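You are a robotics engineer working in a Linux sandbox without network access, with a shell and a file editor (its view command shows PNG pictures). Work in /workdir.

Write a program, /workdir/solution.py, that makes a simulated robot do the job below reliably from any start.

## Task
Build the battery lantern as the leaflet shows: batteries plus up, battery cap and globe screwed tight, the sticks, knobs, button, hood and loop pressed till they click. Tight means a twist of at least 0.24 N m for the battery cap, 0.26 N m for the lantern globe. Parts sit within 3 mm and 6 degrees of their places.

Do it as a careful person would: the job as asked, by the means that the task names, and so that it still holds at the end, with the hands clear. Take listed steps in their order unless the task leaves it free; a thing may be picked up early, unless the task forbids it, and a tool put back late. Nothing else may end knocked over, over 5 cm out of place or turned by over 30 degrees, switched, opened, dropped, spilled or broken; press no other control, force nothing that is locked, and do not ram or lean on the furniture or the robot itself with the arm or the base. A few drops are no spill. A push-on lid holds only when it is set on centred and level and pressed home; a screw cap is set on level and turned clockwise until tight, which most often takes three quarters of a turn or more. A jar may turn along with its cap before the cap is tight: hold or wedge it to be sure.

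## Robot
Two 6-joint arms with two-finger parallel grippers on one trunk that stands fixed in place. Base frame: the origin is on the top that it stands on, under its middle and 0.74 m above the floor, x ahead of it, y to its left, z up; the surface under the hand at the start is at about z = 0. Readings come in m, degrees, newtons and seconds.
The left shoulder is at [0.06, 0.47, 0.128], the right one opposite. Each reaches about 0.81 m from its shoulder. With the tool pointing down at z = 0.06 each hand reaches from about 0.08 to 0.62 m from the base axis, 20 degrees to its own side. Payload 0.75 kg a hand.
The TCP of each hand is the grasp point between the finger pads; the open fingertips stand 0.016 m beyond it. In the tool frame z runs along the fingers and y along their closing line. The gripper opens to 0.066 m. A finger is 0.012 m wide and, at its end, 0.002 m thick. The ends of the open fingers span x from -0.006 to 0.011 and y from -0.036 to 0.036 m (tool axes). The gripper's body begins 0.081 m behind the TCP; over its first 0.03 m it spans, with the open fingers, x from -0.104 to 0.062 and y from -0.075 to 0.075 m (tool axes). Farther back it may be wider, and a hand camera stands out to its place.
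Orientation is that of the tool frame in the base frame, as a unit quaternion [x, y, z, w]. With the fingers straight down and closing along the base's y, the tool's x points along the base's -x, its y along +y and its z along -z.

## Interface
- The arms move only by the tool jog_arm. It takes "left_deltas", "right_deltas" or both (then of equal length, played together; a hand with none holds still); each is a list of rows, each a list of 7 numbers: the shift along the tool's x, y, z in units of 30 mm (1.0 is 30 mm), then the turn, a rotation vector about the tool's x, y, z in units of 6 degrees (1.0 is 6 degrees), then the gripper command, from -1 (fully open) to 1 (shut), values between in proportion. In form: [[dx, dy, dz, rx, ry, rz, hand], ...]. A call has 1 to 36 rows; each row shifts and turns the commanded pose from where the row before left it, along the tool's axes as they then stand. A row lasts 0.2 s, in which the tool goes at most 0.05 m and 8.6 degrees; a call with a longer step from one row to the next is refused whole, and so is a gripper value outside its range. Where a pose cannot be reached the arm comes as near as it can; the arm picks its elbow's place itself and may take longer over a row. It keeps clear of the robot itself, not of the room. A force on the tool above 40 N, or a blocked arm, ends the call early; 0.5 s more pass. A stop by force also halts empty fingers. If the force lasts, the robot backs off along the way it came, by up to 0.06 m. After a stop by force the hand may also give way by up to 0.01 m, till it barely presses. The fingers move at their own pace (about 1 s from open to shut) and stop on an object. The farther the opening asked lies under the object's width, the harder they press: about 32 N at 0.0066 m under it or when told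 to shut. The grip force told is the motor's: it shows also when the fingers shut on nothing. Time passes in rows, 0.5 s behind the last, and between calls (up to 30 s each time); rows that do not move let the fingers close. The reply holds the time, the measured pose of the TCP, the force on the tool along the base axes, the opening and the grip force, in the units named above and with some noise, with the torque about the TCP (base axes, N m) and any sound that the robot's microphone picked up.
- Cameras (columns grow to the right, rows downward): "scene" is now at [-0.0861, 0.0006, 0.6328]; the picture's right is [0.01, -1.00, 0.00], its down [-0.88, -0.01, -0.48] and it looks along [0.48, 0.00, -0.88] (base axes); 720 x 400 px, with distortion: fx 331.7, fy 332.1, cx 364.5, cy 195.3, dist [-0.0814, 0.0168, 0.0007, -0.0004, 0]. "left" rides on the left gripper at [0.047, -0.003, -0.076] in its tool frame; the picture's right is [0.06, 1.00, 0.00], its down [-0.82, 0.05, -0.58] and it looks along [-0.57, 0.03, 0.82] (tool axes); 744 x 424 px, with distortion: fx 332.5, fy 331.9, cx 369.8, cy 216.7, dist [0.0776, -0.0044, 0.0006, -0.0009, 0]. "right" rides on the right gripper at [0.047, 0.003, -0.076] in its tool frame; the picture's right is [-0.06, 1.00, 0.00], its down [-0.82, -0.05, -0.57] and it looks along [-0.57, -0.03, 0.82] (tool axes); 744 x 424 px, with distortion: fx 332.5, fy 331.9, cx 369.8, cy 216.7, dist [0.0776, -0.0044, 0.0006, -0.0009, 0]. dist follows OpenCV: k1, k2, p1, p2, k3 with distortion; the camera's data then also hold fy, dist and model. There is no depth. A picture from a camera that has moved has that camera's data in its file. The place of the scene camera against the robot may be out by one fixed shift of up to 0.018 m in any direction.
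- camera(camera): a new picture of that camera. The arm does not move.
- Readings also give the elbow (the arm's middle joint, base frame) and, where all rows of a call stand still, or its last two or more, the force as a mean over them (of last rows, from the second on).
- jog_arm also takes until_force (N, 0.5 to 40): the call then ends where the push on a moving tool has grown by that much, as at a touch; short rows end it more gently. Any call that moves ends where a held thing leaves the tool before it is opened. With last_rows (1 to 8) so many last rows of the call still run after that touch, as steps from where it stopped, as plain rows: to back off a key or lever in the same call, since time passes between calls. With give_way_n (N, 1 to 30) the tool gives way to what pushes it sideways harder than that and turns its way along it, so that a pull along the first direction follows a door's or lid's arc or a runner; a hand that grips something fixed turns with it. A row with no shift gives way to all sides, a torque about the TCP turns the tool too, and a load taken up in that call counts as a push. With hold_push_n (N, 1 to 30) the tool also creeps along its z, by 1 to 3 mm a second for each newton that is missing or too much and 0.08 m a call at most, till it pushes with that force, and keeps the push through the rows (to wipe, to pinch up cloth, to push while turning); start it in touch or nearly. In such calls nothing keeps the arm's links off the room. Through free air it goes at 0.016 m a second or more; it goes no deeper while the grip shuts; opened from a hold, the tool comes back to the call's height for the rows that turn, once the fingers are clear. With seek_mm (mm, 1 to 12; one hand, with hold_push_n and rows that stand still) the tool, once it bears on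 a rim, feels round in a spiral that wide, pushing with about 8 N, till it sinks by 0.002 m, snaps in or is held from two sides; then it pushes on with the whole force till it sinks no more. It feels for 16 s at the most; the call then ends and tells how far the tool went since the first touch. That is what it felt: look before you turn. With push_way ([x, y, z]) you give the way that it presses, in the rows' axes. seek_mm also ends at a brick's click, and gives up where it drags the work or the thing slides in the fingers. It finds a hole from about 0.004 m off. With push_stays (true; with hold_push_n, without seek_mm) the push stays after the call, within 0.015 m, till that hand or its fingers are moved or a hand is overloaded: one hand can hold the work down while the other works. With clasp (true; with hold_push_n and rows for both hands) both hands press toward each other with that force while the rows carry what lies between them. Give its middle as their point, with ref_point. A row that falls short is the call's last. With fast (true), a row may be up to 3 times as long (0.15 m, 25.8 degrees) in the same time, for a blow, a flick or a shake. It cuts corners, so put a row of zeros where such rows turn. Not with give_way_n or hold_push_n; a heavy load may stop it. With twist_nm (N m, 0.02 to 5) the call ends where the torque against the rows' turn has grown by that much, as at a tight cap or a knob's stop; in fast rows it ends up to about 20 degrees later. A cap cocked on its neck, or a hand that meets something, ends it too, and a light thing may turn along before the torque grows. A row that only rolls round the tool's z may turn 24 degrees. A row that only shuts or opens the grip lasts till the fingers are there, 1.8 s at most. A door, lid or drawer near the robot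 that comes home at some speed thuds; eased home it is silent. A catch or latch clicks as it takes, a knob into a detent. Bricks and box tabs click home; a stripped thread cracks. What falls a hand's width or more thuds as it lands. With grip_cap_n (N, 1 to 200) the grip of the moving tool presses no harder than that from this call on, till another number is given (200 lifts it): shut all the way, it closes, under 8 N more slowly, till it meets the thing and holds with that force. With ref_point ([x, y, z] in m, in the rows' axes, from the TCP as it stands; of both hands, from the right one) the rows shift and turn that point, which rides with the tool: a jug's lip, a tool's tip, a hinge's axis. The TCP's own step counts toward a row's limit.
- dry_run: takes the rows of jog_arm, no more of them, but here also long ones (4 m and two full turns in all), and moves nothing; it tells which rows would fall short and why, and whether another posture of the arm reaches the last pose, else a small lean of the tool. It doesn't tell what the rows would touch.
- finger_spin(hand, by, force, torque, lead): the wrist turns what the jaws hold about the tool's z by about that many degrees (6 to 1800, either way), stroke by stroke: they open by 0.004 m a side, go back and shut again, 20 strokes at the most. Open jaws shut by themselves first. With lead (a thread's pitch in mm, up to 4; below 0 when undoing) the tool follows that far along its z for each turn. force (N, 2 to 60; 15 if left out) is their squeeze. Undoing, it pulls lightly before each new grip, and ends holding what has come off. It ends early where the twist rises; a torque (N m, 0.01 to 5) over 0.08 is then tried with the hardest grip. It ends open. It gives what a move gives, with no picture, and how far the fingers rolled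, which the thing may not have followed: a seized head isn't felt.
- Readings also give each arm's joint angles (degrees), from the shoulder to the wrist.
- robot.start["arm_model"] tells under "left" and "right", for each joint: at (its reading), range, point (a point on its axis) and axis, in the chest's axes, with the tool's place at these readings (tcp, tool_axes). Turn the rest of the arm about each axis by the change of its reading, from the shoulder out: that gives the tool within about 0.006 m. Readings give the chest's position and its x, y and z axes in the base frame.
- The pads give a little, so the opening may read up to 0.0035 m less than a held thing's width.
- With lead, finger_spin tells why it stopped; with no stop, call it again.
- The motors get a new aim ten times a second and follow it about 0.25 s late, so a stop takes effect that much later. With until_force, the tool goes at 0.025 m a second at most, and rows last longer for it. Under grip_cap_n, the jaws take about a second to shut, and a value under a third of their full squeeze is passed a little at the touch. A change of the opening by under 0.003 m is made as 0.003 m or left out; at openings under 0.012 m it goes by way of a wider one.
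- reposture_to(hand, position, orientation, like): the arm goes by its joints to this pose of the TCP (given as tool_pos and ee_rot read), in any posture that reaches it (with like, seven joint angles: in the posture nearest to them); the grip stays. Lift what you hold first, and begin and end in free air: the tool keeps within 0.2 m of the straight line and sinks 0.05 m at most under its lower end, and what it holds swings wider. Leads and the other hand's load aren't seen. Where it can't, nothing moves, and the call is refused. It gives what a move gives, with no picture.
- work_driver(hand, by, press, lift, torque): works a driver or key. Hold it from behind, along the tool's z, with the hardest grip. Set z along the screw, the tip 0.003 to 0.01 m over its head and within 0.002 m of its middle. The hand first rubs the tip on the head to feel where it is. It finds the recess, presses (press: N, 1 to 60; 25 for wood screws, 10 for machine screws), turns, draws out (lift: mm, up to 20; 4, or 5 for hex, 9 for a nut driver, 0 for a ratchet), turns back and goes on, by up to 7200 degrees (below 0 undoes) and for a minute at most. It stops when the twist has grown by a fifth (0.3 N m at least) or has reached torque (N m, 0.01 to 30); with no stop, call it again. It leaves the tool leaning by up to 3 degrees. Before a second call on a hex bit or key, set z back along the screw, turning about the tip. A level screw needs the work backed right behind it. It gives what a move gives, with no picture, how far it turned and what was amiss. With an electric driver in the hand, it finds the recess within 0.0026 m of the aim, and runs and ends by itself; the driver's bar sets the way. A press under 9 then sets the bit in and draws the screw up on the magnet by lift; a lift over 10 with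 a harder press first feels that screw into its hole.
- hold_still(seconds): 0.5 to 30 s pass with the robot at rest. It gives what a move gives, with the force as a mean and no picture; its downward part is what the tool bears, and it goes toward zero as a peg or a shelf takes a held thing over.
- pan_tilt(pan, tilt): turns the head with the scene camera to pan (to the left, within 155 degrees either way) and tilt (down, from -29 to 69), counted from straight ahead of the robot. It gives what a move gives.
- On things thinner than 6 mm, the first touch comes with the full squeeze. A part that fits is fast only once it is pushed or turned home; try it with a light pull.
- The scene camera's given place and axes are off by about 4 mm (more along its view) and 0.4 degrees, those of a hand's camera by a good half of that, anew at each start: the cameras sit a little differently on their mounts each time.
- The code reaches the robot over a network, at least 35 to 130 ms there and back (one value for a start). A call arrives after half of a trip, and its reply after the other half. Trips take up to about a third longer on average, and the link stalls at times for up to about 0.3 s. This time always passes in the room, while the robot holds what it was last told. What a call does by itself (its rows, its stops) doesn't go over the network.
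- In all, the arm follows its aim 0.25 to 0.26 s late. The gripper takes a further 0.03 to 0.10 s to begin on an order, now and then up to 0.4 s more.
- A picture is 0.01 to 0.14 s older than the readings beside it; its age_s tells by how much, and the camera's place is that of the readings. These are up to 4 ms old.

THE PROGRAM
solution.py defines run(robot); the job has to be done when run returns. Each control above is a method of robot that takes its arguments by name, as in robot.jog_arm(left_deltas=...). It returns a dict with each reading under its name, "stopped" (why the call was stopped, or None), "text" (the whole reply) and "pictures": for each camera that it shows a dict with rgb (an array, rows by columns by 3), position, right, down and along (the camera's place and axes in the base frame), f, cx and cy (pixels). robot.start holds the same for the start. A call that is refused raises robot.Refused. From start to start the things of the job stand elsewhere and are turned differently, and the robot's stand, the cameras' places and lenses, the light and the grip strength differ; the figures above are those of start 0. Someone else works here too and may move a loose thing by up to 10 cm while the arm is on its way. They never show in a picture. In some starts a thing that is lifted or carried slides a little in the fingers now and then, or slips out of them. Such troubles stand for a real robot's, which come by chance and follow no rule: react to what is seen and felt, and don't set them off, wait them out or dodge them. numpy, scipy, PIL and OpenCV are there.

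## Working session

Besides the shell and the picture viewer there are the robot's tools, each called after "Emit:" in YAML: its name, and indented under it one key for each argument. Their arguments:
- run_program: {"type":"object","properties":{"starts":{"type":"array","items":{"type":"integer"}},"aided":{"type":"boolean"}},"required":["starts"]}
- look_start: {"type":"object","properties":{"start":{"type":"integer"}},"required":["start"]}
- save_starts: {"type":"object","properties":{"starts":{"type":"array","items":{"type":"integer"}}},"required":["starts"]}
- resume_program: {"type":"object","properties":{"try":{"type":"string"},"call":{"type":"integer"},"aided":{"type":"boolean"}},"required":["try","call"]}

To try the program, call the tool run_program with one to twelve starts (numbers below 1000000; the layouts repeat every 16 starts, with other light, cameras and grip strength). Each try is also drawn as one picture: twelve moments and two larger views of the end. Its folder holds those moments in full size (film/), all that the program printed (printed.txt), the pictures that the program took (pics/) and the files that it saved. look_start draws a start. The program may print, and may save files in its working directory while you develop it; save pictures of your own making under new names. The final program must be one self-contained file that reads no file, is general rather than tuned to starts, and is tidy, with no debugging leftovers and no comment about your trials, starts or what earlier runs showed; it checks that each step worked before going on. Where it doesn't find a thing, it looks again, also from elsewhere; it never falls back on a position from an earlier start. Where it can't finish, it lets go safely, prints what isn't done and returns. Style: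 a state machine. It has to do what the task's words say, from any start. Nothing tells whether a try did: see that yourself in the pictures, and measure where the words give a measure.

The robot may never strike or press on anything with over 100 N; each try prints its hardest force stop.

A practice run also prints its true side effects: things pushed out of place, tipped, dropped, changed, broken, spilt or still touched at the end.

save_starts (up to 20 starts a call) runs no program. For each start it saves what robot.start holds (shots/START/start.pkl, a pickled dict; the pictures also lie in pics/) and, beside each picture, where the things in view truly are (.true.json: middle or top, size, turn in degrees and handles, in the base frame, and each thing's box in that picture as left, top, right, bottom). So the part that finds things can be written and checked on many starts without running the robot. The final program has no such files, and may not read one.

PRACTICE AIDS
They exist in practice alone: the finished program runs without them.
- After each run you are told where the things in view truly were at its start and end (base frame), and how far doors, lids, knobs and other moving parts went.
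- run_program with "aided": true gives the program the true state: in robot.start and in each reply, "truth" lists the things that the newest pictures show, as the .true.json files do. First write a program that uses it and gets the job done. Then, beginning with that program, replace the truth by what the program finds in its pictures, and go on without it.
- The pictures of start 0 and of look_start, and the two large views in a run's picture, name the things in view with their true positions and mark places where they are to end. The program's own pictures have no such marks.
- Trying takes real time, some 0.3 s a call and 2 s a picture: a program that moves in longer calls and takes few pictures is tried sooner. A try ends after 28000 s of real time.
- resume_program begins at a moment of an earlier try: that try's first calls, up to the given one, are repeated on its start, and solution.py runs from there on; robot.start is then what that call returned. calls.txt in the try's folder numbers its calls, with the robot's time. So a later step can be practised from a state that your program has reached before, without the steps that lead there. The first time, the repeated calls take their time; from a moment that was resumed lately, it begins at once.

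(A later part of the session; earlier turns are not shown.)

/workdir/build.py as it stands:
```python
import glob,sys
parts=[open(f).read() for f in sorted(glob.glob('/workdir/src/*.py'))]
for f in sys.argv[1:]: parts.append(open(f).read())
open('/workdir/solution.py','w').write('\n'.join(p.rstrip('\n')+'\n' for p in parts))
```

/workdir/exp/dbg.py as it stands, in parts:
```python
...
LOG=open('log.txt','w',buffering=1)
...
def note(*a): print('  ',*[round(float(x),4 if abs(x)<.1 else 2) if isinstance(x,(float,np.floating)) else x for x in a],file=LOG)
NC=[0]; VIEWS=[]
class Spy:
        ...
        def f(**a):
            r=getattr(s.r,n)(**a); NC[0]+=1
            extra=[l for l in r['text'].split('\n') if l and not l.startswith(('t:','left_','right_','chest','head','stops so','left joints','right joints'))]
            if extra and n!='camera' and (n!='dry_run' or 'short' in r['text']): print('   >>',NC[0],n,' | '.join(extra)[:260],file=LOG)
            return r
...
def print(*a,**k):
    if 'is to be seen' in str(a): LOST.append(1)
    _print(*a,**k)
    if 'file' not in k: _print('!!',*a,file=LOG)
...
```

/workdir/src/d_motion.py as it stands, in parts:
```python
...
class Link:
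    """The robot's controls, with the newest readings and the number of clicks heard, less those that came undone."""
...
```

```bash
cd /workdir; grep -v "^ *\[pic\|   v " runs/052_start96/log.txt | sed 's/jog_arm//; s/      T //' | awk '{k=$0; sub(/t=[0-9.]+/,"",k); if(k!=p) print substr($0,1,150); p=k}' | sed -n '150,200p'; grep -h "twirl\|spin " runs/051_start9[0-3]/log.txt | grep -v ">>" | cut -c1-90
```

```text
 t=1243.2 refl [0.332, -0.031, 0.151] y144.0 t0 globe [0.331, -0.03, 0.127] y68.0 t0 hood [0.331, -0.03, 0.184] y47.0 t0
 t=1245.6 refl [0.333, -0.031, 0.151] y144.0 t0 globe [0.331, -0.03, 0.127] y68.0 t0 hood [0.331, -0.03, 0.184] y47.0 t0
 t=1246.7 refl [0.332, -0.031, 0.151] y144.0 t0 globe [0.331, -0.03, 0.127] y68.0 t0 hood [0.331, -0.03, 0.184] y47.0 t0
 t=1249.1 refl [0.333, -0.031, 0.151] y144.0 t0 globe [0.331, -0.03, 0.127] y68.0 t0 hood [0.331, -0.03, 0.184] y47.0 t0
   set on False [ 0.2  0.3  0.3  0.1  0.3 -0.1] [ 0.6 -0.6  1.4]
790 t=1249 cpu=23 release carry loop
 t=1250.2 refl [0.332, -0.031, 0.151] y144.0 t0 globe [0.331, -0.03, 0.127] y68.0 t0 hood [0.331, -0.03, 0.184] y47.0 t0
792 t=1254 cpu=23 presume carry loop
792 t=1254 cpu=23 examine carry loop
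 t=1254.9 refl [0.332, -0.031, 0.151] y144.0 t0 globe [0.331, -0.03, 0.127] y68.0 t0 hood [0.331, -0.03, 0.184] y47.0 t0
   seat 0.75 471 [ 1.3 -0.4 -0.1  0.1  0.1  0.2] [0.1  0.11 0.22]
   measured 0.96 138 [ -0.4   0.8   0.5  -0.1   0.3 129. ]
794 t=1255 cpu=25 poke carry loop
 t=1257.8 refl [0.332, -0.031, 0.151] y144.0 t0 globe [0.331, -0.03, 0.127] y68.0 t0 hood [0.331, -0.03, 0.184] y47.0 t0
   seat 0.65 239 [ 1.9 -0.5  0.   0.2  0.5  0. ] [0.14 0.11 0.24]
 t=1264.4 refl [0.332, -0.031, 0.151] y144.0 t0 globe [0.331, -0.03, 0.127] y68.0 t0 hood [0.331, -0.03, 0.184] y47.0 t0
 t=1284.7 refl [0.333, -0.031, 0.151] y144.0 t0 globe [0.331, -0.03, 0.127] y68.0 t0 hood [0.331, -0.03, 0.184] y47.0 t0
   push 7 [-0.6  0.1  3.2  0.2  0.1  0. ] [-0.9  0.4 10.1]
 t=1287.0 refl [0.333, -0.031, 0.151] y144.0 t0 globe [0.331, -0.03, 0.127] y68.0 t0 hood [0.331, -0.03, 0.184] y47.0 t0
   push 12 [-0.7 -0.1  3.   0.1  0.1  0. ] [ 0.2  0.6 14. ]
   >> 816  heard: snap
 t=1288.2 refl [0.333, -0.031, 0.151] y144.0 t0 globe [0.331, -0.03, 0.127] y68.0 t0 hood [0.331, -0.03, 0.184] y47.0 t0
   push 18 [-0.9 -0.4  2.1 -0.2  0.1  0.2] [-1.2  0.2 17.2]
 t=1289.7 refl [0.333, -0.031, 0.151] y144.0 t0 globe [0.331, -0.03, 0.127] y68.0 t0 hood [0.331, -0.03, 0.184] y47.0 t0
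   poked [-0.9 -0.2  2.2 -0.3  0.1  0.3]
 t=1291.7 refl [0.333, -0.031, 0.151] y144.0 t0 globe [0.331, -0.03, 0.127] y68.0 t0 hood [0.331, -0.03, 0.184] y47.0 t0
819 t=1294 cpu=26 examine carry loop
 t=1295.1 refl [0.333, -0.031, 0.151] y144.0 t0 globe [0.331, -0.03, 0.127] y68.0 t0 hood [0.331, -0.03, 0.184] y47.0 t0
   seat 0.72 95 [ 1.2 -0.3  0.   0.2 -0.1 -0. ] [0.1  0.14 0.23]
   measured 0.82 141 [ 0.   0.   1.  -0.  -0.2 -0.2]
821 t=1295 cpu=28 record carry loop
821 t=1295 cpu=28 choose carry loop
821 t=1295 cpu=28 finish 
 t=1301.0 refl [0.333, -0.031, 0.151] y144.0 t0 globe [0.331, -0.03, 0.127] y68.0 t0 hood [0.331, -0.03, 0.184] y47.0 t0
Traceback (most recent call last):
  File "solution.py", line 2415, in run
    try: job.run(state)
         ~~~~~~~^^^^^^^
  File "solution.py", line 1784, in run
    state = state()
  File "solution.py", line 2447, in finish
    report('pic',self.link.robot.camera(camera='scene')); self.link.call('hold_still',seconds=30)
    ~~~~~~^^^^^^^^^^^^^^^^^^^^^^^^^^^^^^^^^^^^^^^^^^^^^^
  File "solution.py", line 2434, in report
    print('      T',tag,f"t={r['t']:.1f}",'refl',f('reflector cap'),'globe',f('lantern globe'),'hood',f('lantern hood'),file=LOG)
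                             ~^^^^^
KeyError: 't'
   twirl 239.7 [  -1.1    0.9   -1.8    0.     0.1 -121.8] [ 0.03  0.02 -0.03]
   twirl 239.32 [  -1.4    2.2   -1.9    0.5    0.4 -121.3] [0.   0.04 0.03]
   twirl 239.49 [  -1.1    1.    -6.8    0.6    0.2 -121.5] [0.   0.03 0.01]
   twirl 28.89 [-2.1 -0.6 -6.8  0.   0.3 89. ] [ 0.   -0.01  0.04]
   spin 8.0 2 [ -1.6  -0.6  -6.1  -0.3  -0.1 -22. ] 0.0659
   spin 5.0 2 [ -1.5  -0.  -10.3   0.4  -0.3 -12.6] 0.0659
   twirl 239.72 [   0.3    1.3   -0.3    0.8   -0.6 -121.5] [-0.02 -0.02  0.01]
   twirl 239.42 [  -0.8   -0.9   -2.3    0.2   -0.8 -121.3] [0.01 0.02 0.04]
   twirl 239.71 [   0.2    1.6   -4.8    0.4   -0.5 -121.5] [ 0.    0.03 -0.01]
   twirl 17.25 [  2.1  -1.7  -6.8  -0.3   1.1 100.7] [-0.04  0.03 -0.01]
   spin 0.0 2 [-0.3 -0.1 -8.5 -0.1 -0.1 -9.7] 0.0659
   spin 0.0 2 [ -0.7   0.2  -6.2   0.   -0.3 -10.6] 0.0659
   twirl 240.03 [   0.2    0.6   -2.1   -0.2   -0.  -124.4] [-0.03 -0.01  0.  ]
   twirl 239.52 [  -0.4    0.7   -4.7   -0.1    0.  -123.8] [-0.01  0.02  0.03]
   twirl 229.58 [   0.2   -0.8   -6.5   -0.4   -0.4 -113.9] [ 0.03 -0.03 -0.04]
   spin 12.0 2 [  1.2   1.4  -6.5   0.3  -0.3 -16.9] 0.0659
   spin 13.0 2 [ -0.9  -1.7  -7.1  -0.5   0.  -23.4] 0.0659
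   twirl 239.82 [   0.1    1.1   -2.    -0.1    0.5 -124.4] [0.01 0.02 0.04]
   twirl 239.3 [  -0.2   -0.6   -4.9   -0.3    0.3 -123.9] [-0.04  0.02  0.02]
   twirl 239.4 [  -0.7    0.4   -6.1   -0.2    0.2 -123.8] [-0.03 -0.01  0.06]
   twirl 8.88 [ -1.   -0.3  -7.    0.3  -0.4 106.7] [-0.04  0.06 -0.02]
   spin 13.0 2 [  1.7   0.8  -5.6   0.1  -0.3 -23.2] 0.0659
   spin 5.0 2 [  2.    1.2  -3.7  -0.3  -0.5 -25. ] 0.0659
   twirl 239.9 [  -1.5    0.3   -2.5   -0.2   -0.3 -113.6] [ 0.06 -0.01  0.  ]
   twirl 239.28 [  -1.9    0.2   -4.6    0.    -0.1 -113.1] [-0.02  0.06  0.02]
   twirl 238.63 [  -2.3    0.2   -5.9   -0.3   -0.4 -112.3] [0.01 0.   0.03]
   spin 8.0 2 [ -1.5  -1.2  -6.7  -0.3   0.1 -14.7] 0.066
   spin 0.0 2 [-1.8 -1.  -6.6 -0.4  0.2 -0.2] 0.066
   twirl 240.27 [  -1.3    0.9   -1.3    1.     1.  -113.8] [0.03 0.   0.03]
   twirl 239.6 [  -0.6   -0.3   -3.8    0.6    0.8 -113.3] [0.02 0.02 0.02]
   twirl 239.5 [  -0.8   -0.5   -6.3    0.1    0.5 -113.2] [-0.01  0.02  0.02]
   twirl 10.09 [  0.2   0.4  -6.7  -0.7  -0.8 116.2] [ 0.02 -0.01 -0.03]
   spin 0.0 2 [-2.1 -0.3 -6.  -0.3  0.4 -1.5] 0.0656
   spin 0.0 2 [-2.  -0.5 -5.8 -0.8  0.4 -2.4] 0.0656
   twirl 239.53 [  -0.2    0.6   -0.6    0.3    0.3 -114.7] [0.02 0.03 0.03]
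   twirl 239.46 [  -0.9   -0.6   -2.8    0.3   -0.3 -114.8] [ 0.01 -0.01  0.03]
   twirl 221.55 [ -0.4  -0.2  -5.4  -0.    0.  -96.7] [ 0.03 -0.02 -0.02]
   spin 8.0 2 [ -0.7   0.3  -5.3  -0.    0.3 -14.9] 0.0659
   spin 0.0 2 [ 0.3 -1.5 -6.3 -0.5 -0.4 -3.3] 0.0659
   twirl 240.07 [   0.3   -1.7   -1.7    0.2   -0.2 -115. ] [0.01 0.04 0.  ]
   twirl 240.17 [  -1.    -1.2   -2.2   -0.1   -0.2 -115.1] [0.02 0.05 0.01]
   twirl 239.77 [  -0.8   -1.6   -4.7    0.3    0.  -114.9] [0.   0.05 0.  ]
   twirl 8.57 [ -0.7   0.   -6.2  -0.3  -0.2 116.4] [ 0.   -0.04 -0.06]
   spin 1.0 2 [-2.1  0.3 -5.4  0.4  0.1 -2.2] 0.0659
   spin 1.0 2 [-2.1  0.3 -3.8  0.2  0.1 -1.2] 0.0657
```

```bash
cd /workdir && for s in 91 92 93 96 97 94 81 88 89 90 95 98; do echo "== $s"; sed -n '/plan hood/,$p' runs/051_start$s/log.txt | grep -A1 "   plan \|set on\|   push \|snap\|eased\|poked\| poke \|stopped" | grep "   plan \|set on\|   push \|snap\|eased\|poked\| poke \|stopped" | awk '/   plan /{printf "%s %s; ",$2,$4; next} /snap/{s=1; next} /push/{if(s){print "SNAP", $0; s=0}; next} {print}' | cut -c1-130; done
```

```text
== 91
right -0.0;    set on False [ 0.5 -0.4  0.3 -0.1 -0.1  0.1] [-1.3 -0.7  0.2]
SNAP    push 24 [ 0.2  0.3 -1.3  0.1 -0.2  0.1] [ 0.1  0.2 24.6]
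   eased 0.28 -1.32 [ 0.1 -0.1  5.6]
right 80.0;    set on False [ 0.3  0.3  1.6  0.5  0.1 -0. ] [0.8 0.1 1.8]
784 t=1293 cpu=171 poke carry loop
SNAP    push 18 [ 0.8  0.1  0.9 -0.1 -0.1 -0.1] [ 1.8  2.8 20.6]
   poked [ 0.9  0.1  0.9 -0.1  0.1 -0.1]
== 92
right -0.0;    set on False [-0.3  1.3  2.6  0.3 -0.1 -0.2] [-0.8 -1.2  2.2]
SNAP    push 24 [-1.3 -0.5 -1.2 -0.1 -0.2  0. ] [-1.3 -2.  21.6]
   eased 1.44 -1.25 [-0.5 -0.4  7.4]
left 100.0; left 60.0;    set on False [-0.6 -0.6  1.  -0.1  0.3  0.2] [0.6 0.7 1.9]
893 t=1525 cpu=239 poke carry loop
SNAP    push 18 [-1.   0.9  0.4 -0.2  0.3  0. ] [-1.1  0.2 16.9]
   poked [-1.2  0.9  0.4 -0.1  0.4  0. ]
== 93
right 0.0; left 0.0;    set on False [-0.7 -0.1  0.4 -0.  -0.   0.1] [-1.2  0.4  0.5]
SNAP    push 24 [-1.   0.8 -0.7  0.4  0.2  0.1] [-3.   3.6 21.9]
   eased 1.48 -0.82 [-2.7  2.9  1.7]
left 60.0;    set on False [-0.2 -1.3  1.5 -0.4  0.1  0.1] [2.6 0.6 4.4]
778 t=1227 cpu=125 poke carry loop
SNAP    push 18 [-0.4  0.7  1.7  0.  -0.   0. ] [ 0.4 -2.3 18.6]
   poked [-0.3  0.3  1.4  0.  -0.   0. ]
== 96
right -10.0;    set on False [-0.6 -0.3  0.3 -0.4  0.3 -0.1] [1.  1.3 0.9]
SNAP    push 30 [-1.1 -1.4 -1.4 -0.2 -0.   0.1] [ 1.7  2.8 26.8]
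   eased 1.74 -1.31 [2.1 4.6 6.3]
left -100.0; right 65.0;    set on False [ 0.3  0.3  0.4  0.1  0.2 -0.2] [ 2.   0.1 -0.1]
793 t=1254 cpu=156 poke carry loop
SNAP    push 12 [-0.8 -0.4  2.1 -0.2  0.   0.2] [-1.2 -0.6 17. ]
   poked [-0.8 -0.4  2.1 -0.3  0.1  0.3]
== 97
right 0.0;    set on False [ 0.9 -0.   0.4  0.1 -0.1  0.2] [1.2 2.7 1.5]
SNAP    push 30 [ 0.3 -1.  -1.3  0.1  0.   0.1] [ 1.1  1.4 27.5]
   eased 1.31 -1.12 [0.3 2.8 4.3]
right 80.0;    set on False [ 0.1  0.4  0.5  0.1  0.1 -0. ] [ 0.5 -0.3 -0.2]
897 t=1406 cpu=175 poke carry loop
SNAP    push 18 [-0.  -0.   1.  -0.3  0.   0.2] [-1.2  0.8 16.7]
   poked [ 0.1  0.2  1.1 -0.3 -0.1  0.1]
== 94
right 0.0;    set on False [-0.7  0.5  0.3 -0.2  0.2 -0.1] [-1.  -1.3 -1.2]
SNAP    push 24 [-0.7  1.  -2.2  0.3  0.  -0.1] [ 0.9  0.2 23.5]
   eased 1.1 -2.05 [-1.  -1.4  2.6]
right 80.0;    set on False [-0.1  0.2  0.4  0.1  0.   0. ] [-1.7  0.5  0.8]
890 t=1470 cpu=187 poke carry loop
SNAP    push 12 [-0.6  0.6 -0.3 -0.1 -0.   0.3] [-0.3 -0.2 15.6]
   poked [-0.6  0.6 -0.2 -0.1 -0.   0.3]
== 81
right -0.0;    set on False [ 0.5  0.3  6.  -0.1 -0.   0. ] [0.  0.1 1.7]
   set on False [ 0.4  0.5  5.7  0.2 -0.2  0.2] [0.1 0.1 4.4]
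   set on True [ 0.3 -0.1  5.   0.2 -0.2 -0.1] [ 1.  -2.3 13.1]
   >> 762 jog_arm heard: thud | stopped in row 11 (right hand): the held thing left the tool; the commanded pose is now the measur
!! Setback in review: stopped in row 11 (right hand): the held thing left the tool; the commanded pose is now the measured one
right -0.0;    set on False [-0.   0.2  0.1 -0.1  0.1 -0.1] [0.3 0.8 2. ]
SNAP    push 30 [-0.1 -0.5 -1.6 -0.  -0.  -0.1] [ 0.7  1.  26.6]
   eased 0.46 -1.37 [1.2 3.2 6. ]
right 80.0;    set on False [-0.9  0.7 -0.2  0.2 -0.2  0.3] [-0.4 -1.6  0.6]
840 t=1357 cpu=145 poke carry loop
SNAP    push 18 [-0.6 -0.2  1.  -0.2  0.1 -0. ] [ 0.6  1.1 22.9]
   poked [-0.8 -0.5  1.2 -0.2  0.1 -0.1]
== 88
right -10.0;    set on False [ 0.1 -0.4  0.2 -0.1  0.   0. ] [0.2 1.  1.1]
SNAP    push 30 [-0.1 -0.7 -1.3  0.1  0.3 -0.1] [ 3.   6.6 27.5]
   eased 0.68 -1.13 [-0.1  2.   4. ]
left 80.0;    set on False [-0.   0.1  7.4 -0.2 -0.3  0.2] [-0.4  0.5 -0.6]
   set on False [-0.2  0.6  1.5 -0.1 -0.3  0.2] [ 0.5 -1.3  3.8]
720 t=1152 cpu=109 poke carry loop
SNAP    push 18 [-0.4  0.1  2.1  0.1 -0.2  0.1] [ 0.1 -4.1 16.2]
   poked [-0.4 -0.1  2.2  0.1 -0.2  0.1]
== 89
right 0.0;    set on False [-0.4  1.2  0.2  0.1 -0.1  0. ] [ 0.7  0.4 -0.2]
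SNAP    push 24 [-0.6  0.7 -2.1  0.2  0.   0.2] [-2.   1.8 23. ]
   eased 1.02 -1.93 [-1.5  0.6  7.5]
left 60.0;    set on False [-0.2  0.4  5.6  0.  -0.   0.2] [-1.   2.1  0. ]
   set on False [ 0.4  0.1  1.8 -0.2 -0.4 -0.1] [ 1.8 -1.2  3. ]
827 t=1341 cpu=159 poke carry loop
SNAP    push 18 [-0.2  0.9  0.   0.2  0.  -0. ] [ 3.2  5.  18.1]
   poked [-0.2  0.9  0.1  0.2  0.  -0. ]
== 90
right -10.0;    set on False [ 0.5  0.5  0.2  0.1 -0.1 -0. ] [-1.8 -0.7  1.5]
SNAP    push 30 [ 0.  -1.5 -1.3 -0.2  0.  -0. ] [ 0.8  0.  25.1]
   eased 1.36 -1.26 [-0.3 -0.3  1.2]
left 115.0; left 60.0;    set on False [-0.1 -0.8  0.4  0.  -0.2 -0.1] [ 1.5 -0.2  1.5]
1079 t=1655 cpu=223 poke carry loop
1083 t=1661 cpu=224 poke carry loop
1087 t=1665 cpu=226 poke carry loop
== 95
right -10.0;    set on False [-0.2  0.1  0.6  0.1 -0.  -0. ] [1.2 1.4 0.4]
SNAP    push 30 [ 0.1  0.1 -1.1  0.1 -0.  -0. ] [ 4.3  6.4 29.7]
   eased 0.16 -0.94 [0.7 0.1 3.9]
left 60.0;    set on False [ 0.4 -0.2  1.6 -0.2 -0.2  0. ] [ 0.8 -1.7  2.3]
753 t=1206 cpu=139 poke carry loop
SNAP    push 24 [ 0.4 -0.5  2.5 -0.1 -0.1 -0. ] [ 2.   4.4 22. ]
   poked [ 0.2 -0.6  2.7 -0.2 -0.1 -0.1]
== 98
right 0.0; left -0.0;    set on False [ 0.1 -0.3  0.7 -0.1 -0.1 -0.2] [ 0.6 -2.2  2.3]
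SNAP    push 24 [ 0.3  0.5 -0.7 -0.2  0.  -0.2] [ 0.2  0.3 19.5]
   eased 0.5 -0.57 [ 2.1 -2.9  8.2]
left 65.0;    set on False [-0.1 -0.7  1.2 -0.1  0.1  0.1] [0.4 0.  3. ]
790 t=1288 cpu=139 poke carry loop
SNAP    push 18 [-0.5  0.1  1.5 -0.2 -0.1 -0. ] [ 1.1 -3.7 20.1]
   poked [-0.4  0.   1.6 -0.5 -0.3 -0. ]
```

```bash
cd /workdir && cat > exp/x11.py <<'E'
RESUME=[('051_start96',645)]
STOP=lambda job,state: job.setbacks>2
_call=Link.call
STATE=['']
_trace=trace
def trace(job,state):
    if not STATE[0]:
        job.link.call('hold_still',seconds=0.5+int.from_bytes(os.urandom(1),'big')/100)
    STATE[0]=state.__name__; _trace(job,state)
def tr(r):
    T=r.get('truth') or []
    if isinstance(T,dict): T=T.get('things',[])
    return {t['name']:t for t in T}
LAST=[None]
def report(tag,r):
    T=tr(r); f=lambda n:(f"{T[n]['centre']} y{T[n]['yaw']} t{T[n].get('tilt')}" if n in T else '-')
    if LAST[0] is None: note(T.get('lantern globe'))
    if f('reflector cap')+f('lantern globe')!=LAST[0]:
        print('      T',NC[0],STATE[0],tag,'refl',f('reflector cap'),'globe',f('lantern globe'),'hood',f('lantern hood'),file=LOG)
    LAST[0]=f('reflector cap')+f('lantern globe')
def call(self,control,**a):
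    r=_call(self,control,**a)
    if control in('jog_arm','finger_spin'): report(control,r)
    return r
Link.call=call
E
python build.py exp/dbg.py exp/x11.py
```

```text
(no output)
```

Emit:
resume_program:
  try: "051_start96"
  call: 645
  aided: true

```text
start 96: the program ran to its end; ended at 1321 s after 190 calls; force stops 0; side effects: none; picture: runs/053_start96/film.png
truly, at the start (base frame, m): battery middle [0.265, 0.136, 0.025], turned -92.0 degrees; battery middle [0.117, 0.061, 0.025], turned 13.0 degrees; battery middle [0.287, 0.203, 0.025], turned -106.0 degrees; seal ring middle [0.407, -0.18, 0.004], turned -34.0 degrees; reflector cap middle [0.273, -0.155, 0.01], turned -167.0 degrees; battery cap middle [0.121, -0.089, 0.023], turned -106.0 degrees; led stick middle [0.407, 0.268, 0.044], turned -90.0 degrees; led stick middle [0.407, 0.22, 0.044], turned -90.0 degrees; led stick middle [0.407, 0.172, 0.044], turned -90.0 degrees; lantern globe middle [0.189, 0.02, 0.028], turned -8.0 degrees; lantern hood middle [0.329, -0.369, 0.019], turned 7.0 degrees; carry loop middle [0.088, 0.31, 0.006], turned 2.0 degrees; black knob middle [0.153, 0.135, 0.008], turned 168.0 degrees; red button middle [0.344, 0.369, 0.008], turned -72.0 degrees; white knob middle [0.334, 0.102, 0.008], turned 27.0 degrees; lantern foot middle [0.315, -0.03, 0.03], turned -90.0 degrees
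truly, at the end (base frame, m): seal ring middle [0.331, -0.029, 0.079], turned -25.0 degrees; reflector cap middle [0.329, -0.03, 0.151], turned 135.0 degrees; battery cap middle [0.332, -0.029, 0.069], turned -130.0 degrees; led stick middle [0.32, -0.034, 0.116], turned 157.0 degrees; led stick middle [0.334, -0.017, 0.116], turned -110.0 degrees; lantern globe middle [0.332, -0.029, 0.127], turned 63.0 degrees; lantern hood middle [0.332, -0.029, 0.184], turned 47.0 degrees; carry loop middle [0.332, -0.029, 0.215], turned -90.0 degrees; black knob middle [0.275, -0.002, 0.028], turned 179.0 degrees; red button middle [0.276, -0.03, 0.028], turned -142.0 degrees; white knob middle [0.276, -0.058, 0.028], turned 8.0 degrees; led driver middle [0.265, -0.725, 0.009], turned -78.0 degrees; insert leaflet middle [0.564, 0.77, 0.133], turned -90.0 degrees; brown kit box left back ear middle [0.338, -0.86, 0.002], turned to 0.0 degrees (shut 90.0, open 0.0); brown kit box left side middle [0.253, -0.859, 0.002], turned to -0.0 degrees (shut 90.0, open 0.0); brown kit box left front ear middle [0.166, -0.86, 0.002], turned to -0.0 degrees (shut 90.0, open 0.0)
truly, parts that move: brown kit box left back ear turns from 90 (shut) to 0 (open) degrees: 0 at the start, 0 to 0 on the way, 0 at the end; brown kit box left side turns from 90 (shut) to 0 (open) degrees: -0 at the start, -0 to -0 on the way, -0 at the end; brown kit box left front ear turns from 90 (shut) to 0 (open) degrees: -0 at the start, -0 to -0 on the way, -0 at the end
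The lantern is built.
```

```bash
cd /workdir; grep "  T \|snap\|twirl\|spin \|centre" runs/053_start96/log.txt | cut -c1-300
```

```text
   {'name': 'lantern globe', 'centre': [0.331, -0.03, 0.133], 'size': [0.057, 0.056, 0.088], 'yaw': 71.0, 'tilt': 0, 'foot_top_z': [0.089, 0.177]}
      T 647 screw jog_arm refl [0.332, -0.03, 0.151] y143.0 t0 globe [0.331, -0.03, 0.133] y71.0 t0 hood [0.329, -0.369, 0.019] y7.0 t0
      T 656 screw jog_arm refl [0.332, -0.03, 0.151] y141.0 t1 globe [0.331, -0.03, 0.131] y-168.0 t0 hood [0.329, -0.369, 0.019] y7.0 t0
      T 657 screw jog_arm refl [0.332, -0.03, 0.151] y141.0 t0 globe [0.331, -0.03, 0.131] y-168.0 t0 hood [0.329, -0.369, 0.019] y7.0 t0
   twirl 240.05 [  -1.5    0.1   -2.8   -1.1   -0.1 -122.4] [ 0.01 -0.01  0.03]
      T 663 screw jog_arm refl [0.332, -0.031, 0.151] y141.0 t0 globe [0.331, -0.03, 0.131] y-168.0 t0 hood [0.329, -0.369, 0.019] y7.0 t0
      T 664 screw jog_arm refl [0.333, -0.03, 0.152] y141.0 t1 globe [0.332, -0.03, 0.13] y-47.0 t1 hood [0.329, -0.369, 0.019] y7.0 t0
      T 665 screw jog_arm refl [0.332, -0.03, 0.151] y141.0 t0 globe [0.331, -0.03, 0.129] y-47.0 t0 hood [0.329, -0.369, 0.019] y7.0 t0
   twirl 239.82 [  -0.8    1.4   -3.5   -0.8    0.5 -122.2] [-0.01  0.02  0.03]
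      T 668 screw jog_arm refl [0.332, -0.031, 0.151] y141.0 t0 globe [0.331, -0.03, 0.129] y-47.0 t0 hood [0.329, -0.369, 0.019] y7.0 t0
      T 669 screw jog_arm refl [0.333, -0.03, 0.151] y141.0 t1 globe [0.332, -0.03, 0.127] y74.0 t0 hood [0.329, -0.369, 0.019] y7.0 t0
      T 670 screw jog_arm refl [0.332, -0.03, 0.151] y141.0 t0 globe [0.331, -0.03, 0.127] y74.0 t0 hood [0.329, -0.369, 0.019] y7.0 t0
   twirl 239.65 [  -1.7    1.    -6.1   -0.7    0.6 -122. ] [-0.01  0.01  0.02]
      T 676 screw jog_arm refl [0.331, -0.03, 0.152] y141.0 t0 globe [0.33, -0.03, 0.127] y74.0 t0 hood [0.329, -0.369, 0.019] y7.0 t0
      T 677 screw jog_arm refl [0.331, -0.03, 0.152] y143.0 t0 globe [0.33, -0.03, 0.127] y66.0 t0 hood [0.329, -0.369, 0.019] y7.0 t0
      T 678 screw jog_arm refl [0.331, -0.03, 0.151] y143.0 t0 globe [0.331, -0.03, 0.127] y66.0 t0 hood [0.329, -0.369, 0.019] y7.0 t0
   twirl 8.87 [ -0.2  -0.8  -5.6   0.8   0.3 108.6] [-0.04 -0.01 -0.06]
   >> 683 finger_spin fingers rolled: 5.0 | strokes: 2 | stopped: the twist at the wrist rose to the torque asked for
      T 683 screw finger_spin refl [0.332, -0.03, 0.151] y143.0 t0 globe [0.331, -0.03, 0.127] y64.0 t0 hood [0.329, -0.369, 0.019] y7.0 t0
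   spin 5.0 2 [  0.4   2.   -8.9  -0.1   0.4 -11.7] 0.066
   >> 687 finger_spin fingers rolled: 0.0 | strokes: 2 | stopped: the twist at the wrist rose to the torque asked for
      T 687 screw finger_spin refl [0.332, -0.03, 0.151] y143.0 t0 globe [0.331, -0.03, 0.127] y63.0 t0 hood [0.329, -0.369, 0.019] y7.0 t0
   spin 0.0 2 [ -0.8   1.5  -6.8   0.2  -0.4 -12. ] 0.066
      T 723 insert jog_arm refl [0.332, -0.029, 0.151] y143.0 t1 globe [0.331, -0.029, 0.127] y63.0 t0 hood [0.333, -0.028, 0.187] y48.0 t1
      T 724 insert jog_arm refl [0.333, -0.029, 0.152] y143.0 t1 globe [0.332, -0.029, 0.127] y63.0 t0 hood [0.333, -0.028, 0.187] y48.0 t0
      T 726 push jog_arm refl [0.333, -0.029, 0.151] y143.0 t0 globe [0.332, -0.029, 0.127] y63.0 t0 hood [0.332, -0.029, 0.185] y48.0 t1
      T 727 push jog_arm refl [0.333, -0.029, 0.151] y143.0 t0 globe [0.332, -0.03, 0.127] y63.0 t0 hood [0.332, -0.029, 0.185] y48.0 t0
      T 728 push jog_arm refl [0.333, -0.029, 0.151] y143.0 t0 globe [0.331, -0.03, 0.127] y63.0 t0 hood [0.332, -0.03, 0.185] y48.0 t0
   >> 730 jog_arm heard: snap
      T 797 insert jog_arm refl [0.332, -0.029, 0.151] y143.0 t0 globe [0.331, -0.03, 0.127] y63.0 t0 hood [0.331, -0.03, 0.184] y48.0 t0
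      T 825 poke jog_arm refl [0.333, -0.029, 0.151] y143.0 t0 globe [0.331, -0.03, 0.127] y63.0 t0 hood [0.331, -0.03, 0.184] y48.0 t0
   >> 829 jog_arm heard: snap
      T 831 poke jog_arm refl [0.329, -0.03, 0.151] y135.0 t0 globe [0.332, -0.029, 0.127] y63.0 t0 hood [0.332, -0.029, 0.184] y47.0 t0
```

```bash
cd /workdir && tail -32 runs/053_start96/log.txt | cut -c1-150; tail -14 runs/053_start96/calls.txt; sed -n 1,5p runs/053_start96/calls.txt
```

```text
805 t=1274 cpu=26 presume carry loop
805 t=1274 cpu=26 examine carry loop
   [pic 807 ]
   seat 0.78 446 [ 1.4 -0.4 -0.1  0.2  0.1  0.1] [0.1  0.1  0.22]
   measured 0.98 138 [ -0.4   0.8   0.4  -0.1   0.1 128.5]
807 t=1275 cpu=28 poke carry loop
   [pic 810 ]
   seat 0.56 241 [ 1.8 -0.2 -0.1  0.3  0.5 -0. ] [0.15 0.11 0.25]
      v [ 1.8  1.4 32.4] [1.7 2.4 0.5]
      v [-0.1 -0.4 26.2] [0.7 1.6 0. ]
      v [-0.2 -0.  20. ] [1.9 2.1 1.4]
      v [-0.1  0.1 14.3] [0.8 2.6 0.5]
      v [ 0.4 -1.8  6.2] [ 0.5  0.2 -0.2]
      v [0.7 0.2 0.9] [1.1 1.  0.7]
      v [-0.3 -0.9  0.5] [0.  1.3 0.2]
      v [ 1.2 -0.1  9. ] [ 0.6  1.  -0.1]
      T 825 poke jog_arm refl [0.333, -0.029, 0.151] y143.0 t0 globe [0.331, -0.03, 0.127] y63.0 t0 hood [0.331, -0.03, 0.184] y48.0 t0
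      v [ 0.2 -0.3  7.2] [-0.3 -0.5  1.3]
      v [0.7 0.7 7.3] [-0.4 -0.1  3.2]
   push 7 [-0.3  0.3  3.4  0.3 -0.2 -0.1] [-1.   0.2 11.3]
   >> 829 jog_arm heard: snap
   push 12 [-0.8 -0.3  3.1  0.1 -0.  -0. ] [ 0.7  1.4 15. ]
   poked [-0.9  0.1  2.3  0.1 -0.  -0.1]
      T 831 poke jog_arm refl [0.329, -0.03, 0.151] y135.0 t0 globe [0.332, -0.029, 0.127] y63.0 t0 hood [0.332, -0.029, 0.184] y47.0 t0
832 t=1314 cpu=29 examine carry loop
   [pic 834 ]
   seat 0.74 97 [ 1.3 -0.   0.   0.2 -0.1  0. ] [0.09 0.14 0.23]
   measured 0.79 141 [ 0.1  0.2  0.8 -0.1 -0.2  0.3]
834 t=1315 cpu=31 record carry loop
834 t=1315 cpu=31 choose carry loop
834 t=1315 cpu=31 finish 
!! The lantern is built.
822 1297.3 s jog_arm
823 1301.2 s jog_arm
824 1302.3 s jog_arm
825 1303.5 s jog_arm
826 1304.7 s jog_arm
827 1305.7 s jog_arm
828 1307.1 s jog_arm
829 1308.3 s jog_arm
830 1309.6 s jog_arm
831 1311.6 s jog_arm
832 1313.8 s jog_arm
833 1315.0 s jog_arm
834 1315.0 s camera
835 1320.8 s jog_arm
1 1.4 s jog_arm
2 3.8 s jog_arm
3 6.2 s jog_arm
4 8.7 s jog_arm
5 9.8 s pan_tilt
```

```bash
cd /workdir && sed -n '/plan seal ring/,/record seal ring/p' runs/051_start90/log.txt | grep -v "\[pic" | cut -c1-120 | head -150
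```

```text
356 t=553 cpu=56 plan seal ring
   plan right pitch -0.0 open 0.018 at [ 0.34 -0.28  0.  ] False None None
357 t=553 cpu=57 approach seal ring
   hover 0.95 126 [-0.   0.8 -0.1  0.  -0.2  0.7] [ 335.82 -275.47    0.  ]
      v [0.2 1.1 2.2] [1.6 1.3 0.4]
      v [-1.6 -1.5 -0.1] [-1.5 -0.2  0.9]
   at grasp [-0.1  0.2 -0.2  0.1 -0.  -0. ] [-0.08 -0.03  0.26  0.65 -0.51 -0.52]
363 t=560 cpu=57 take seal ring
   width 0.0035
365 t=563 cpu=57 review seal ring
   held 0.93 86 [-0.7  0.4  0.2  0.2 -0.5  1. ] 0.0035
366 t=563 cpu=57 aim seal ring
   held 0.85 87 [ 0.2  0.1 -0.3  0.1  1.1 -0.3] 0.0035
   seat 0.69 391 [ 0.7  0.1 -0.4 -0.4 -0.1  0.4] [0.06 0.05 0.17]
369 t=568 cpu=57 hook seal ring
   hooked [-1.1 -0.3 13.5 -0.1  0.   0.1] [ 2.3 -0.2  1.6]
   hooked [-1.3 -0.2 13.2  0.   0.1  0.1] [1.8 0.2 1.5]
   hooked [-1.5 -0.1 10.7  0.   0.1  0.1] [2.3 1.1 1.3]
   hooked [-1.2 -0.3  9.8  0.2  0.   0.1] [1.9 1.1 2.6]
   levelled [-0.  -1.2 13.7 -1.4 -3.5  0.1] [1.1 3.  2.8]
377 t=578 cpu=57 release seal ring
379 t=580 cpu=58 presume seal ring
379 t=580 cpu=58 examine seal ring
   seat 0.64 546 [ 0.2 -0.3 -0.5 -0.4 -0.1  0.5] [0.06 0.06 0.16]
   measured 0.85 143 [ -0.2  -0.2   9.6   7.3  14.  -45.3]
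   seat 0.65 525 [ 0.4 -0.1 -0.2 -0.4 -0.2  0.4] [0.06 0.09 0.16]
   measured 0.87 166 [ -0.3  -0.5  10.    7.   13.9 -45.2]
384 t=584 cpu=60 poke seal ring
   seat 0.66 671 [ 0.2 -0.1 -0.6 -0.5  0.   0.5] [0.04 0.05 0.13]
      v [-0.7  0.6  2. ] [ 0.7 -0.8 -0.8]
      v [-0.1  0.7 -0.1] [-0.5 -0.6 -0.2]
      v [ 0.7 -0.3 21.3] [-0.6 -1.2 -0.4]
      v [-0.3  0.3 19.3] [-0.3 -0.5 -0.2]
      v [-0.8  0.2 17.9] [0.1 0.2 1.2]
      v [-1.   0.8 17.2] [-1.5  0.   0.6]
      v [-0.9  1.4 14.3] [0.6 1.6 1.8]
      v [-0.8  1.5 13.2] [-0.8  0.   0.6]
      v [-1.   1.1 12.5] [-1.6 -0.3  2. ]
      v [-1.1  1.  12.1] [-1.3  0.1  2.6]
      v [-1.1  1.  11.9] [-0.9  0.   5.4]
   push 7 [-1.1  0.9  7.6  0.1 -0.1  0.1] [-2.1  0.3 11.5]
   poked [-1.2  0.8  7.7  0.1 -0.   0.1]
404 t=608 cpu=60 examine seal ring
   seat 0.57 517 [ 0.8 -0.8 -0.5 -0.3 -0.2  0.3] [0.04 0.06 0.16]
   measured 0.78 151 [ -0.4  -0.3   9.3  12.8  11.2 -89.7]
   seat 0.66 540 [ 0.9 -0.3 -0.2 -0.3 -0.2  0.2] [0.06 0.1  0.17]
   measured 0.83 168 [ -0.3  -0.4   9.2  14.8  11.8 -89.9]
409 t=612 cpu=62 poke seal ring
   seat 0.67 659 [ 0.9 -0.5 -0.5 -0.3 -0.2  0.3] [0.04 0.05 0.13]
      v [-0.3  0.4  4.1] [-0.1  0.5  0.8]
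      v [-0.4 -0.8  1.4] [-1.4 -2.2 -0.8]
      v [0.5 0.3 0.9] [-0.1 -0.1 -0.5]
      v [-0.6 -0.4 -1.1] [-0.3 -0.3 -0.3]
      v [ 0.5  0.6 20.5] [-1.  -0.8 -0.4]
      v [-1.1 -0.5 16.4] [-1.  -1.   0.1]
      v [-0.7  2.2 14.8] [-1.9  1.1  0.4]
      v [-1.6  1.1 13.5] [-0.9  2.5  1.3]
      v [-1.8  1.  12.1] [-0.2  2.1  1.8]
      v [-1.6  1.3 11.9] [-2.1  0.9  4.6]
   push 7 [-1.8  1.2  7.5  0.1 -0.1  0.1] [-1.   0.3 10.2]
   poked [-1.8  1.1  7.5  0.2 -0.2  0.1]
428 t=634 cpu=63 examine seal ring
   seat 0.62 504 [ 0.9 -0.6 -0.5 -0.2 -0.2  0.3] [0.05 0.06 0.16]
   measured 0.78 164 [ -0.6  -0.5  10.3  14.9   8.1 -48.5]
   seat 0.67 517 [ 0.8 -0.5 -0.1 -0.3 -0.1  0.2] [0.06 0.1  0.17]
   measured 0.87 167 [ -0.2  -0.2   9.1  16.8   5.3 -49.6]
433 t=637 cpu=64 poke seal ring
   seat 0.67 671 [ 1.  -0.8 -0.3 -0.2 -0.2  0.3] [0.04 0.05 0.13]
      v [ 0.5 -0.5  2.2] [-0.4 -1.2  0.6]
      v [-0.2 -0.1  0.1] [-0.4  0.6 -1.2]
      v [-0.8  0.1 19.8] [ 0.1 -0.1 -1.3]
      v [ 0.5  1.6 19.6] [1.  1.6 0.8]
      v [-1.1 -0.9 17.2] [-1.2 -0.1 -1. ]
      v [-0.3  2.  15.8] [-0.6  0.3 -0.2]
      v [-1.2  0.6 15. ] [-0.2  1.5  1.5]
      v [-2.5 -0.  14.1] [-1.5 -1.3 -0.3]
      v [-1.3  2.1 13.3] [-1.3 -0.2  0.4]
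      v [-1.6  1.8 11.9] [-1.7  0.9  2.3]
      v [-1.8  1.4 11.9] [-2.1  0.2  1.9]
      v [-1.7  1.4 11.1] [-2.5  1.4  6.2]
   push 7 [-1.8  1.3  7.2  0.5 -0.1  0.1] [-1.7  2.4 13.2]
   poked [-1.8  1.1  7.1  0.5 -0.2  0.1]
   rise short 6.93
456 t=665 cpu=65 examine seal ring
   seat 0.59 503 [ 1.  -1.  -0.6 -0.2 -0.1  0.2] [0.04 0.06 0.17]
   measured 0.6 159 [-0.5 -1.5 12.4  2.2 -0.7  0.4]
   seat 0.69 527 [ 1.3 -0.6 -0.3 -0.3 -0.2  0.1] [0.06 0.1  0.17]
   measured 0.81 168 [ -0.3  -0.4   9.2  16.5   5.1 -49.5]
!! Setback in examine: the seal ring is not in its seat
461 t=668 cpu=67 recover seal ring
463 t=672 cpu=67 survey seal ring
465 t=676 cpu=68 inspect seal ring
   confirm 0.71 184 0.96
   other 0.23 186 1.0
468 t=682 cpu=69 plan seal ring
   plan right pitch -0.0 open 0.018 at [ 0.33 -0.03  0.09] False None None
469 t=682 cpu=70 approach seal ring
   hover 0.81 113 [-0.   0.2 -0.4  0.  -0.   0.5] [333.94 -27.24  82.78]
      v [-0.7 -0.8  3.8] [ 0.6  0.4 -0.7]
      v [0.4 0.5 0.5] [0.7 1.1 0.1]
   at grasp [ 0.4  0.5  1.1  0.3 -0.2  0.1] [-0.07 -0.15  0.57  0.11 -0.61 -0.22]
475 t=690 cpu=70 take seal ring
   width 0.0
!! Setback in take: the fingers missed the seal ring
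478 t=693 cpu=70 recover seal ring
480 t=697 cpu=70 presume seal ring
480 t=697 cpu=70 examine seal ring
   seat 0.62 395 [ 0.6 -0.7 -0.2 -0.2  0.1 -0.1] [0.07 0.06 0.23]
   measured 0.58 151 [-0.6 -0.9 10.4  0.8 -0.6 -0.1]
   seat 0.72 413 [ 0.6 -1.2 -0.2 -0.2  0.3 -0.1] [0.11 0.05 0.17]
   measured 0.86 161 [-0.3 -0.1  9.  15.5 -3.7 -0.2]
485 t=700 cpu=71 poke seal ring
   seat 0.68 649 [ 0.8 -0.6 -0.3 -0.1 -0.2 -0.1] [0.04 0.05 0.13]
      v [-0.3 -1.6  4.8] [ 0.  -1.6 -1.3]
      v [-1.3 -0.4  0.8] [-1.4 -1.4 -1.5]
      v [1.1 0.3 0. ] [-0.3 -0.2 -0.6]
      v [-0.2  0.1 20.3] [-0.5 -1.  -0.4]
      v [ 0.3  0.4 19.1] [-0.2 -1.6 -0.5]
      v [ 0.7  1.  17.2] [0.6 2.6 0.5]
      v [ 0.2 -0.1 16.7] [-0.5 -1.1 -0.3]
      v [-0.2  0.1 15.9] [ 0.6 -0.9  3.1]
   push 7 [-0.4  0.5 11.5  0.4  0.1 -0.1] [ 0.9  0.9 13.1]
   poked [-0.5  0.4 11.4  0.4  0.3 -0.2]
504 t=725 cpu=72 examine seal ring
   seat 0.63 489 [ 0.8 -0.6 -0.6 -0.2 -0.2 -0.1] [0.05 0.06 0.17]
   measured 0.65 161 [-0.9 -1.3 13.   2.3 -0.1  0.4]
   seat 0.71 533 [ 1.  -0.2 -0.3 -0.2 -0.2 -0.1] [0.07 0.1  0.17]
   measured 0.92 173 [  -0.3   -0.4    9.7   14.1   20.1 -173.1]
509 t=728 cpu=74 poke seal ring
   seat 0.71 670 [ 0.9 -0.4 -0.7 -0.2 -0.1 -0.1] [0.04 0.05 0.12]
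      v [0.3 0.2 2.1] [ 1.1  1.6 -0.2]
      v [-0.4  0.6  1.3] [ 0.6 -0.4  0.7]
      v [0.  1.2 1.2] [1.8 1.9 1.1]
      v [-0.4 -1.3 -0.3] [-0.2 -1.2 -0.8]
      v [ 1.3  0.2 18.8] [1.6 1.8 1.3]
      v [-0.5 -0.8 16.2] [0.8 1.8 0.7]
      v [ 0.2  0.4 16.1] [ 0.5 -0.5  1.2]
      v [ 0.3  0.6 16. ] [-0.1  1.3  1.1]
      v [ 0.6  1.  15. ] [0.1 0.9 2.3]
      v [-0.3 -0.  14.9] [0.5 0.  1.3]
      v [-0.1  0.1 13.9] [-0.7 -1.1  5.6]
   push 7 [-0.2  0.1  9.9  0.3 -0.1  0.1] [-0.2  0.5 10.5]
   poked [-0.2  0.1  9.9  0.1 -0.   0.1]
529 t=752 cpu=75 examine seal ring
   seat 0.69 490 [ 1.2  0.3 -0.6 -0.2 -0.1 -0.4] [0.05 0.07 0.16]
   measured 0.66 162 [-0.8 -1.  12.3  2.6 -0.6  0.8]
   seat 0.7 527 [ 1.4  0.2 -0.4 -0.2 -0.1 -0.4] [0.07 0.1  0.16]
   measured 0.88 171 [-0.3 -0.3  9.5 11.5 -6.9  0.2]
534 t=755 cpu=77 poke seal ring
   seat 0.72 670 [ 1.   0.2 -0.7 -0.2 -0.1 -0.4] [0.04 0.05 0.12]
```

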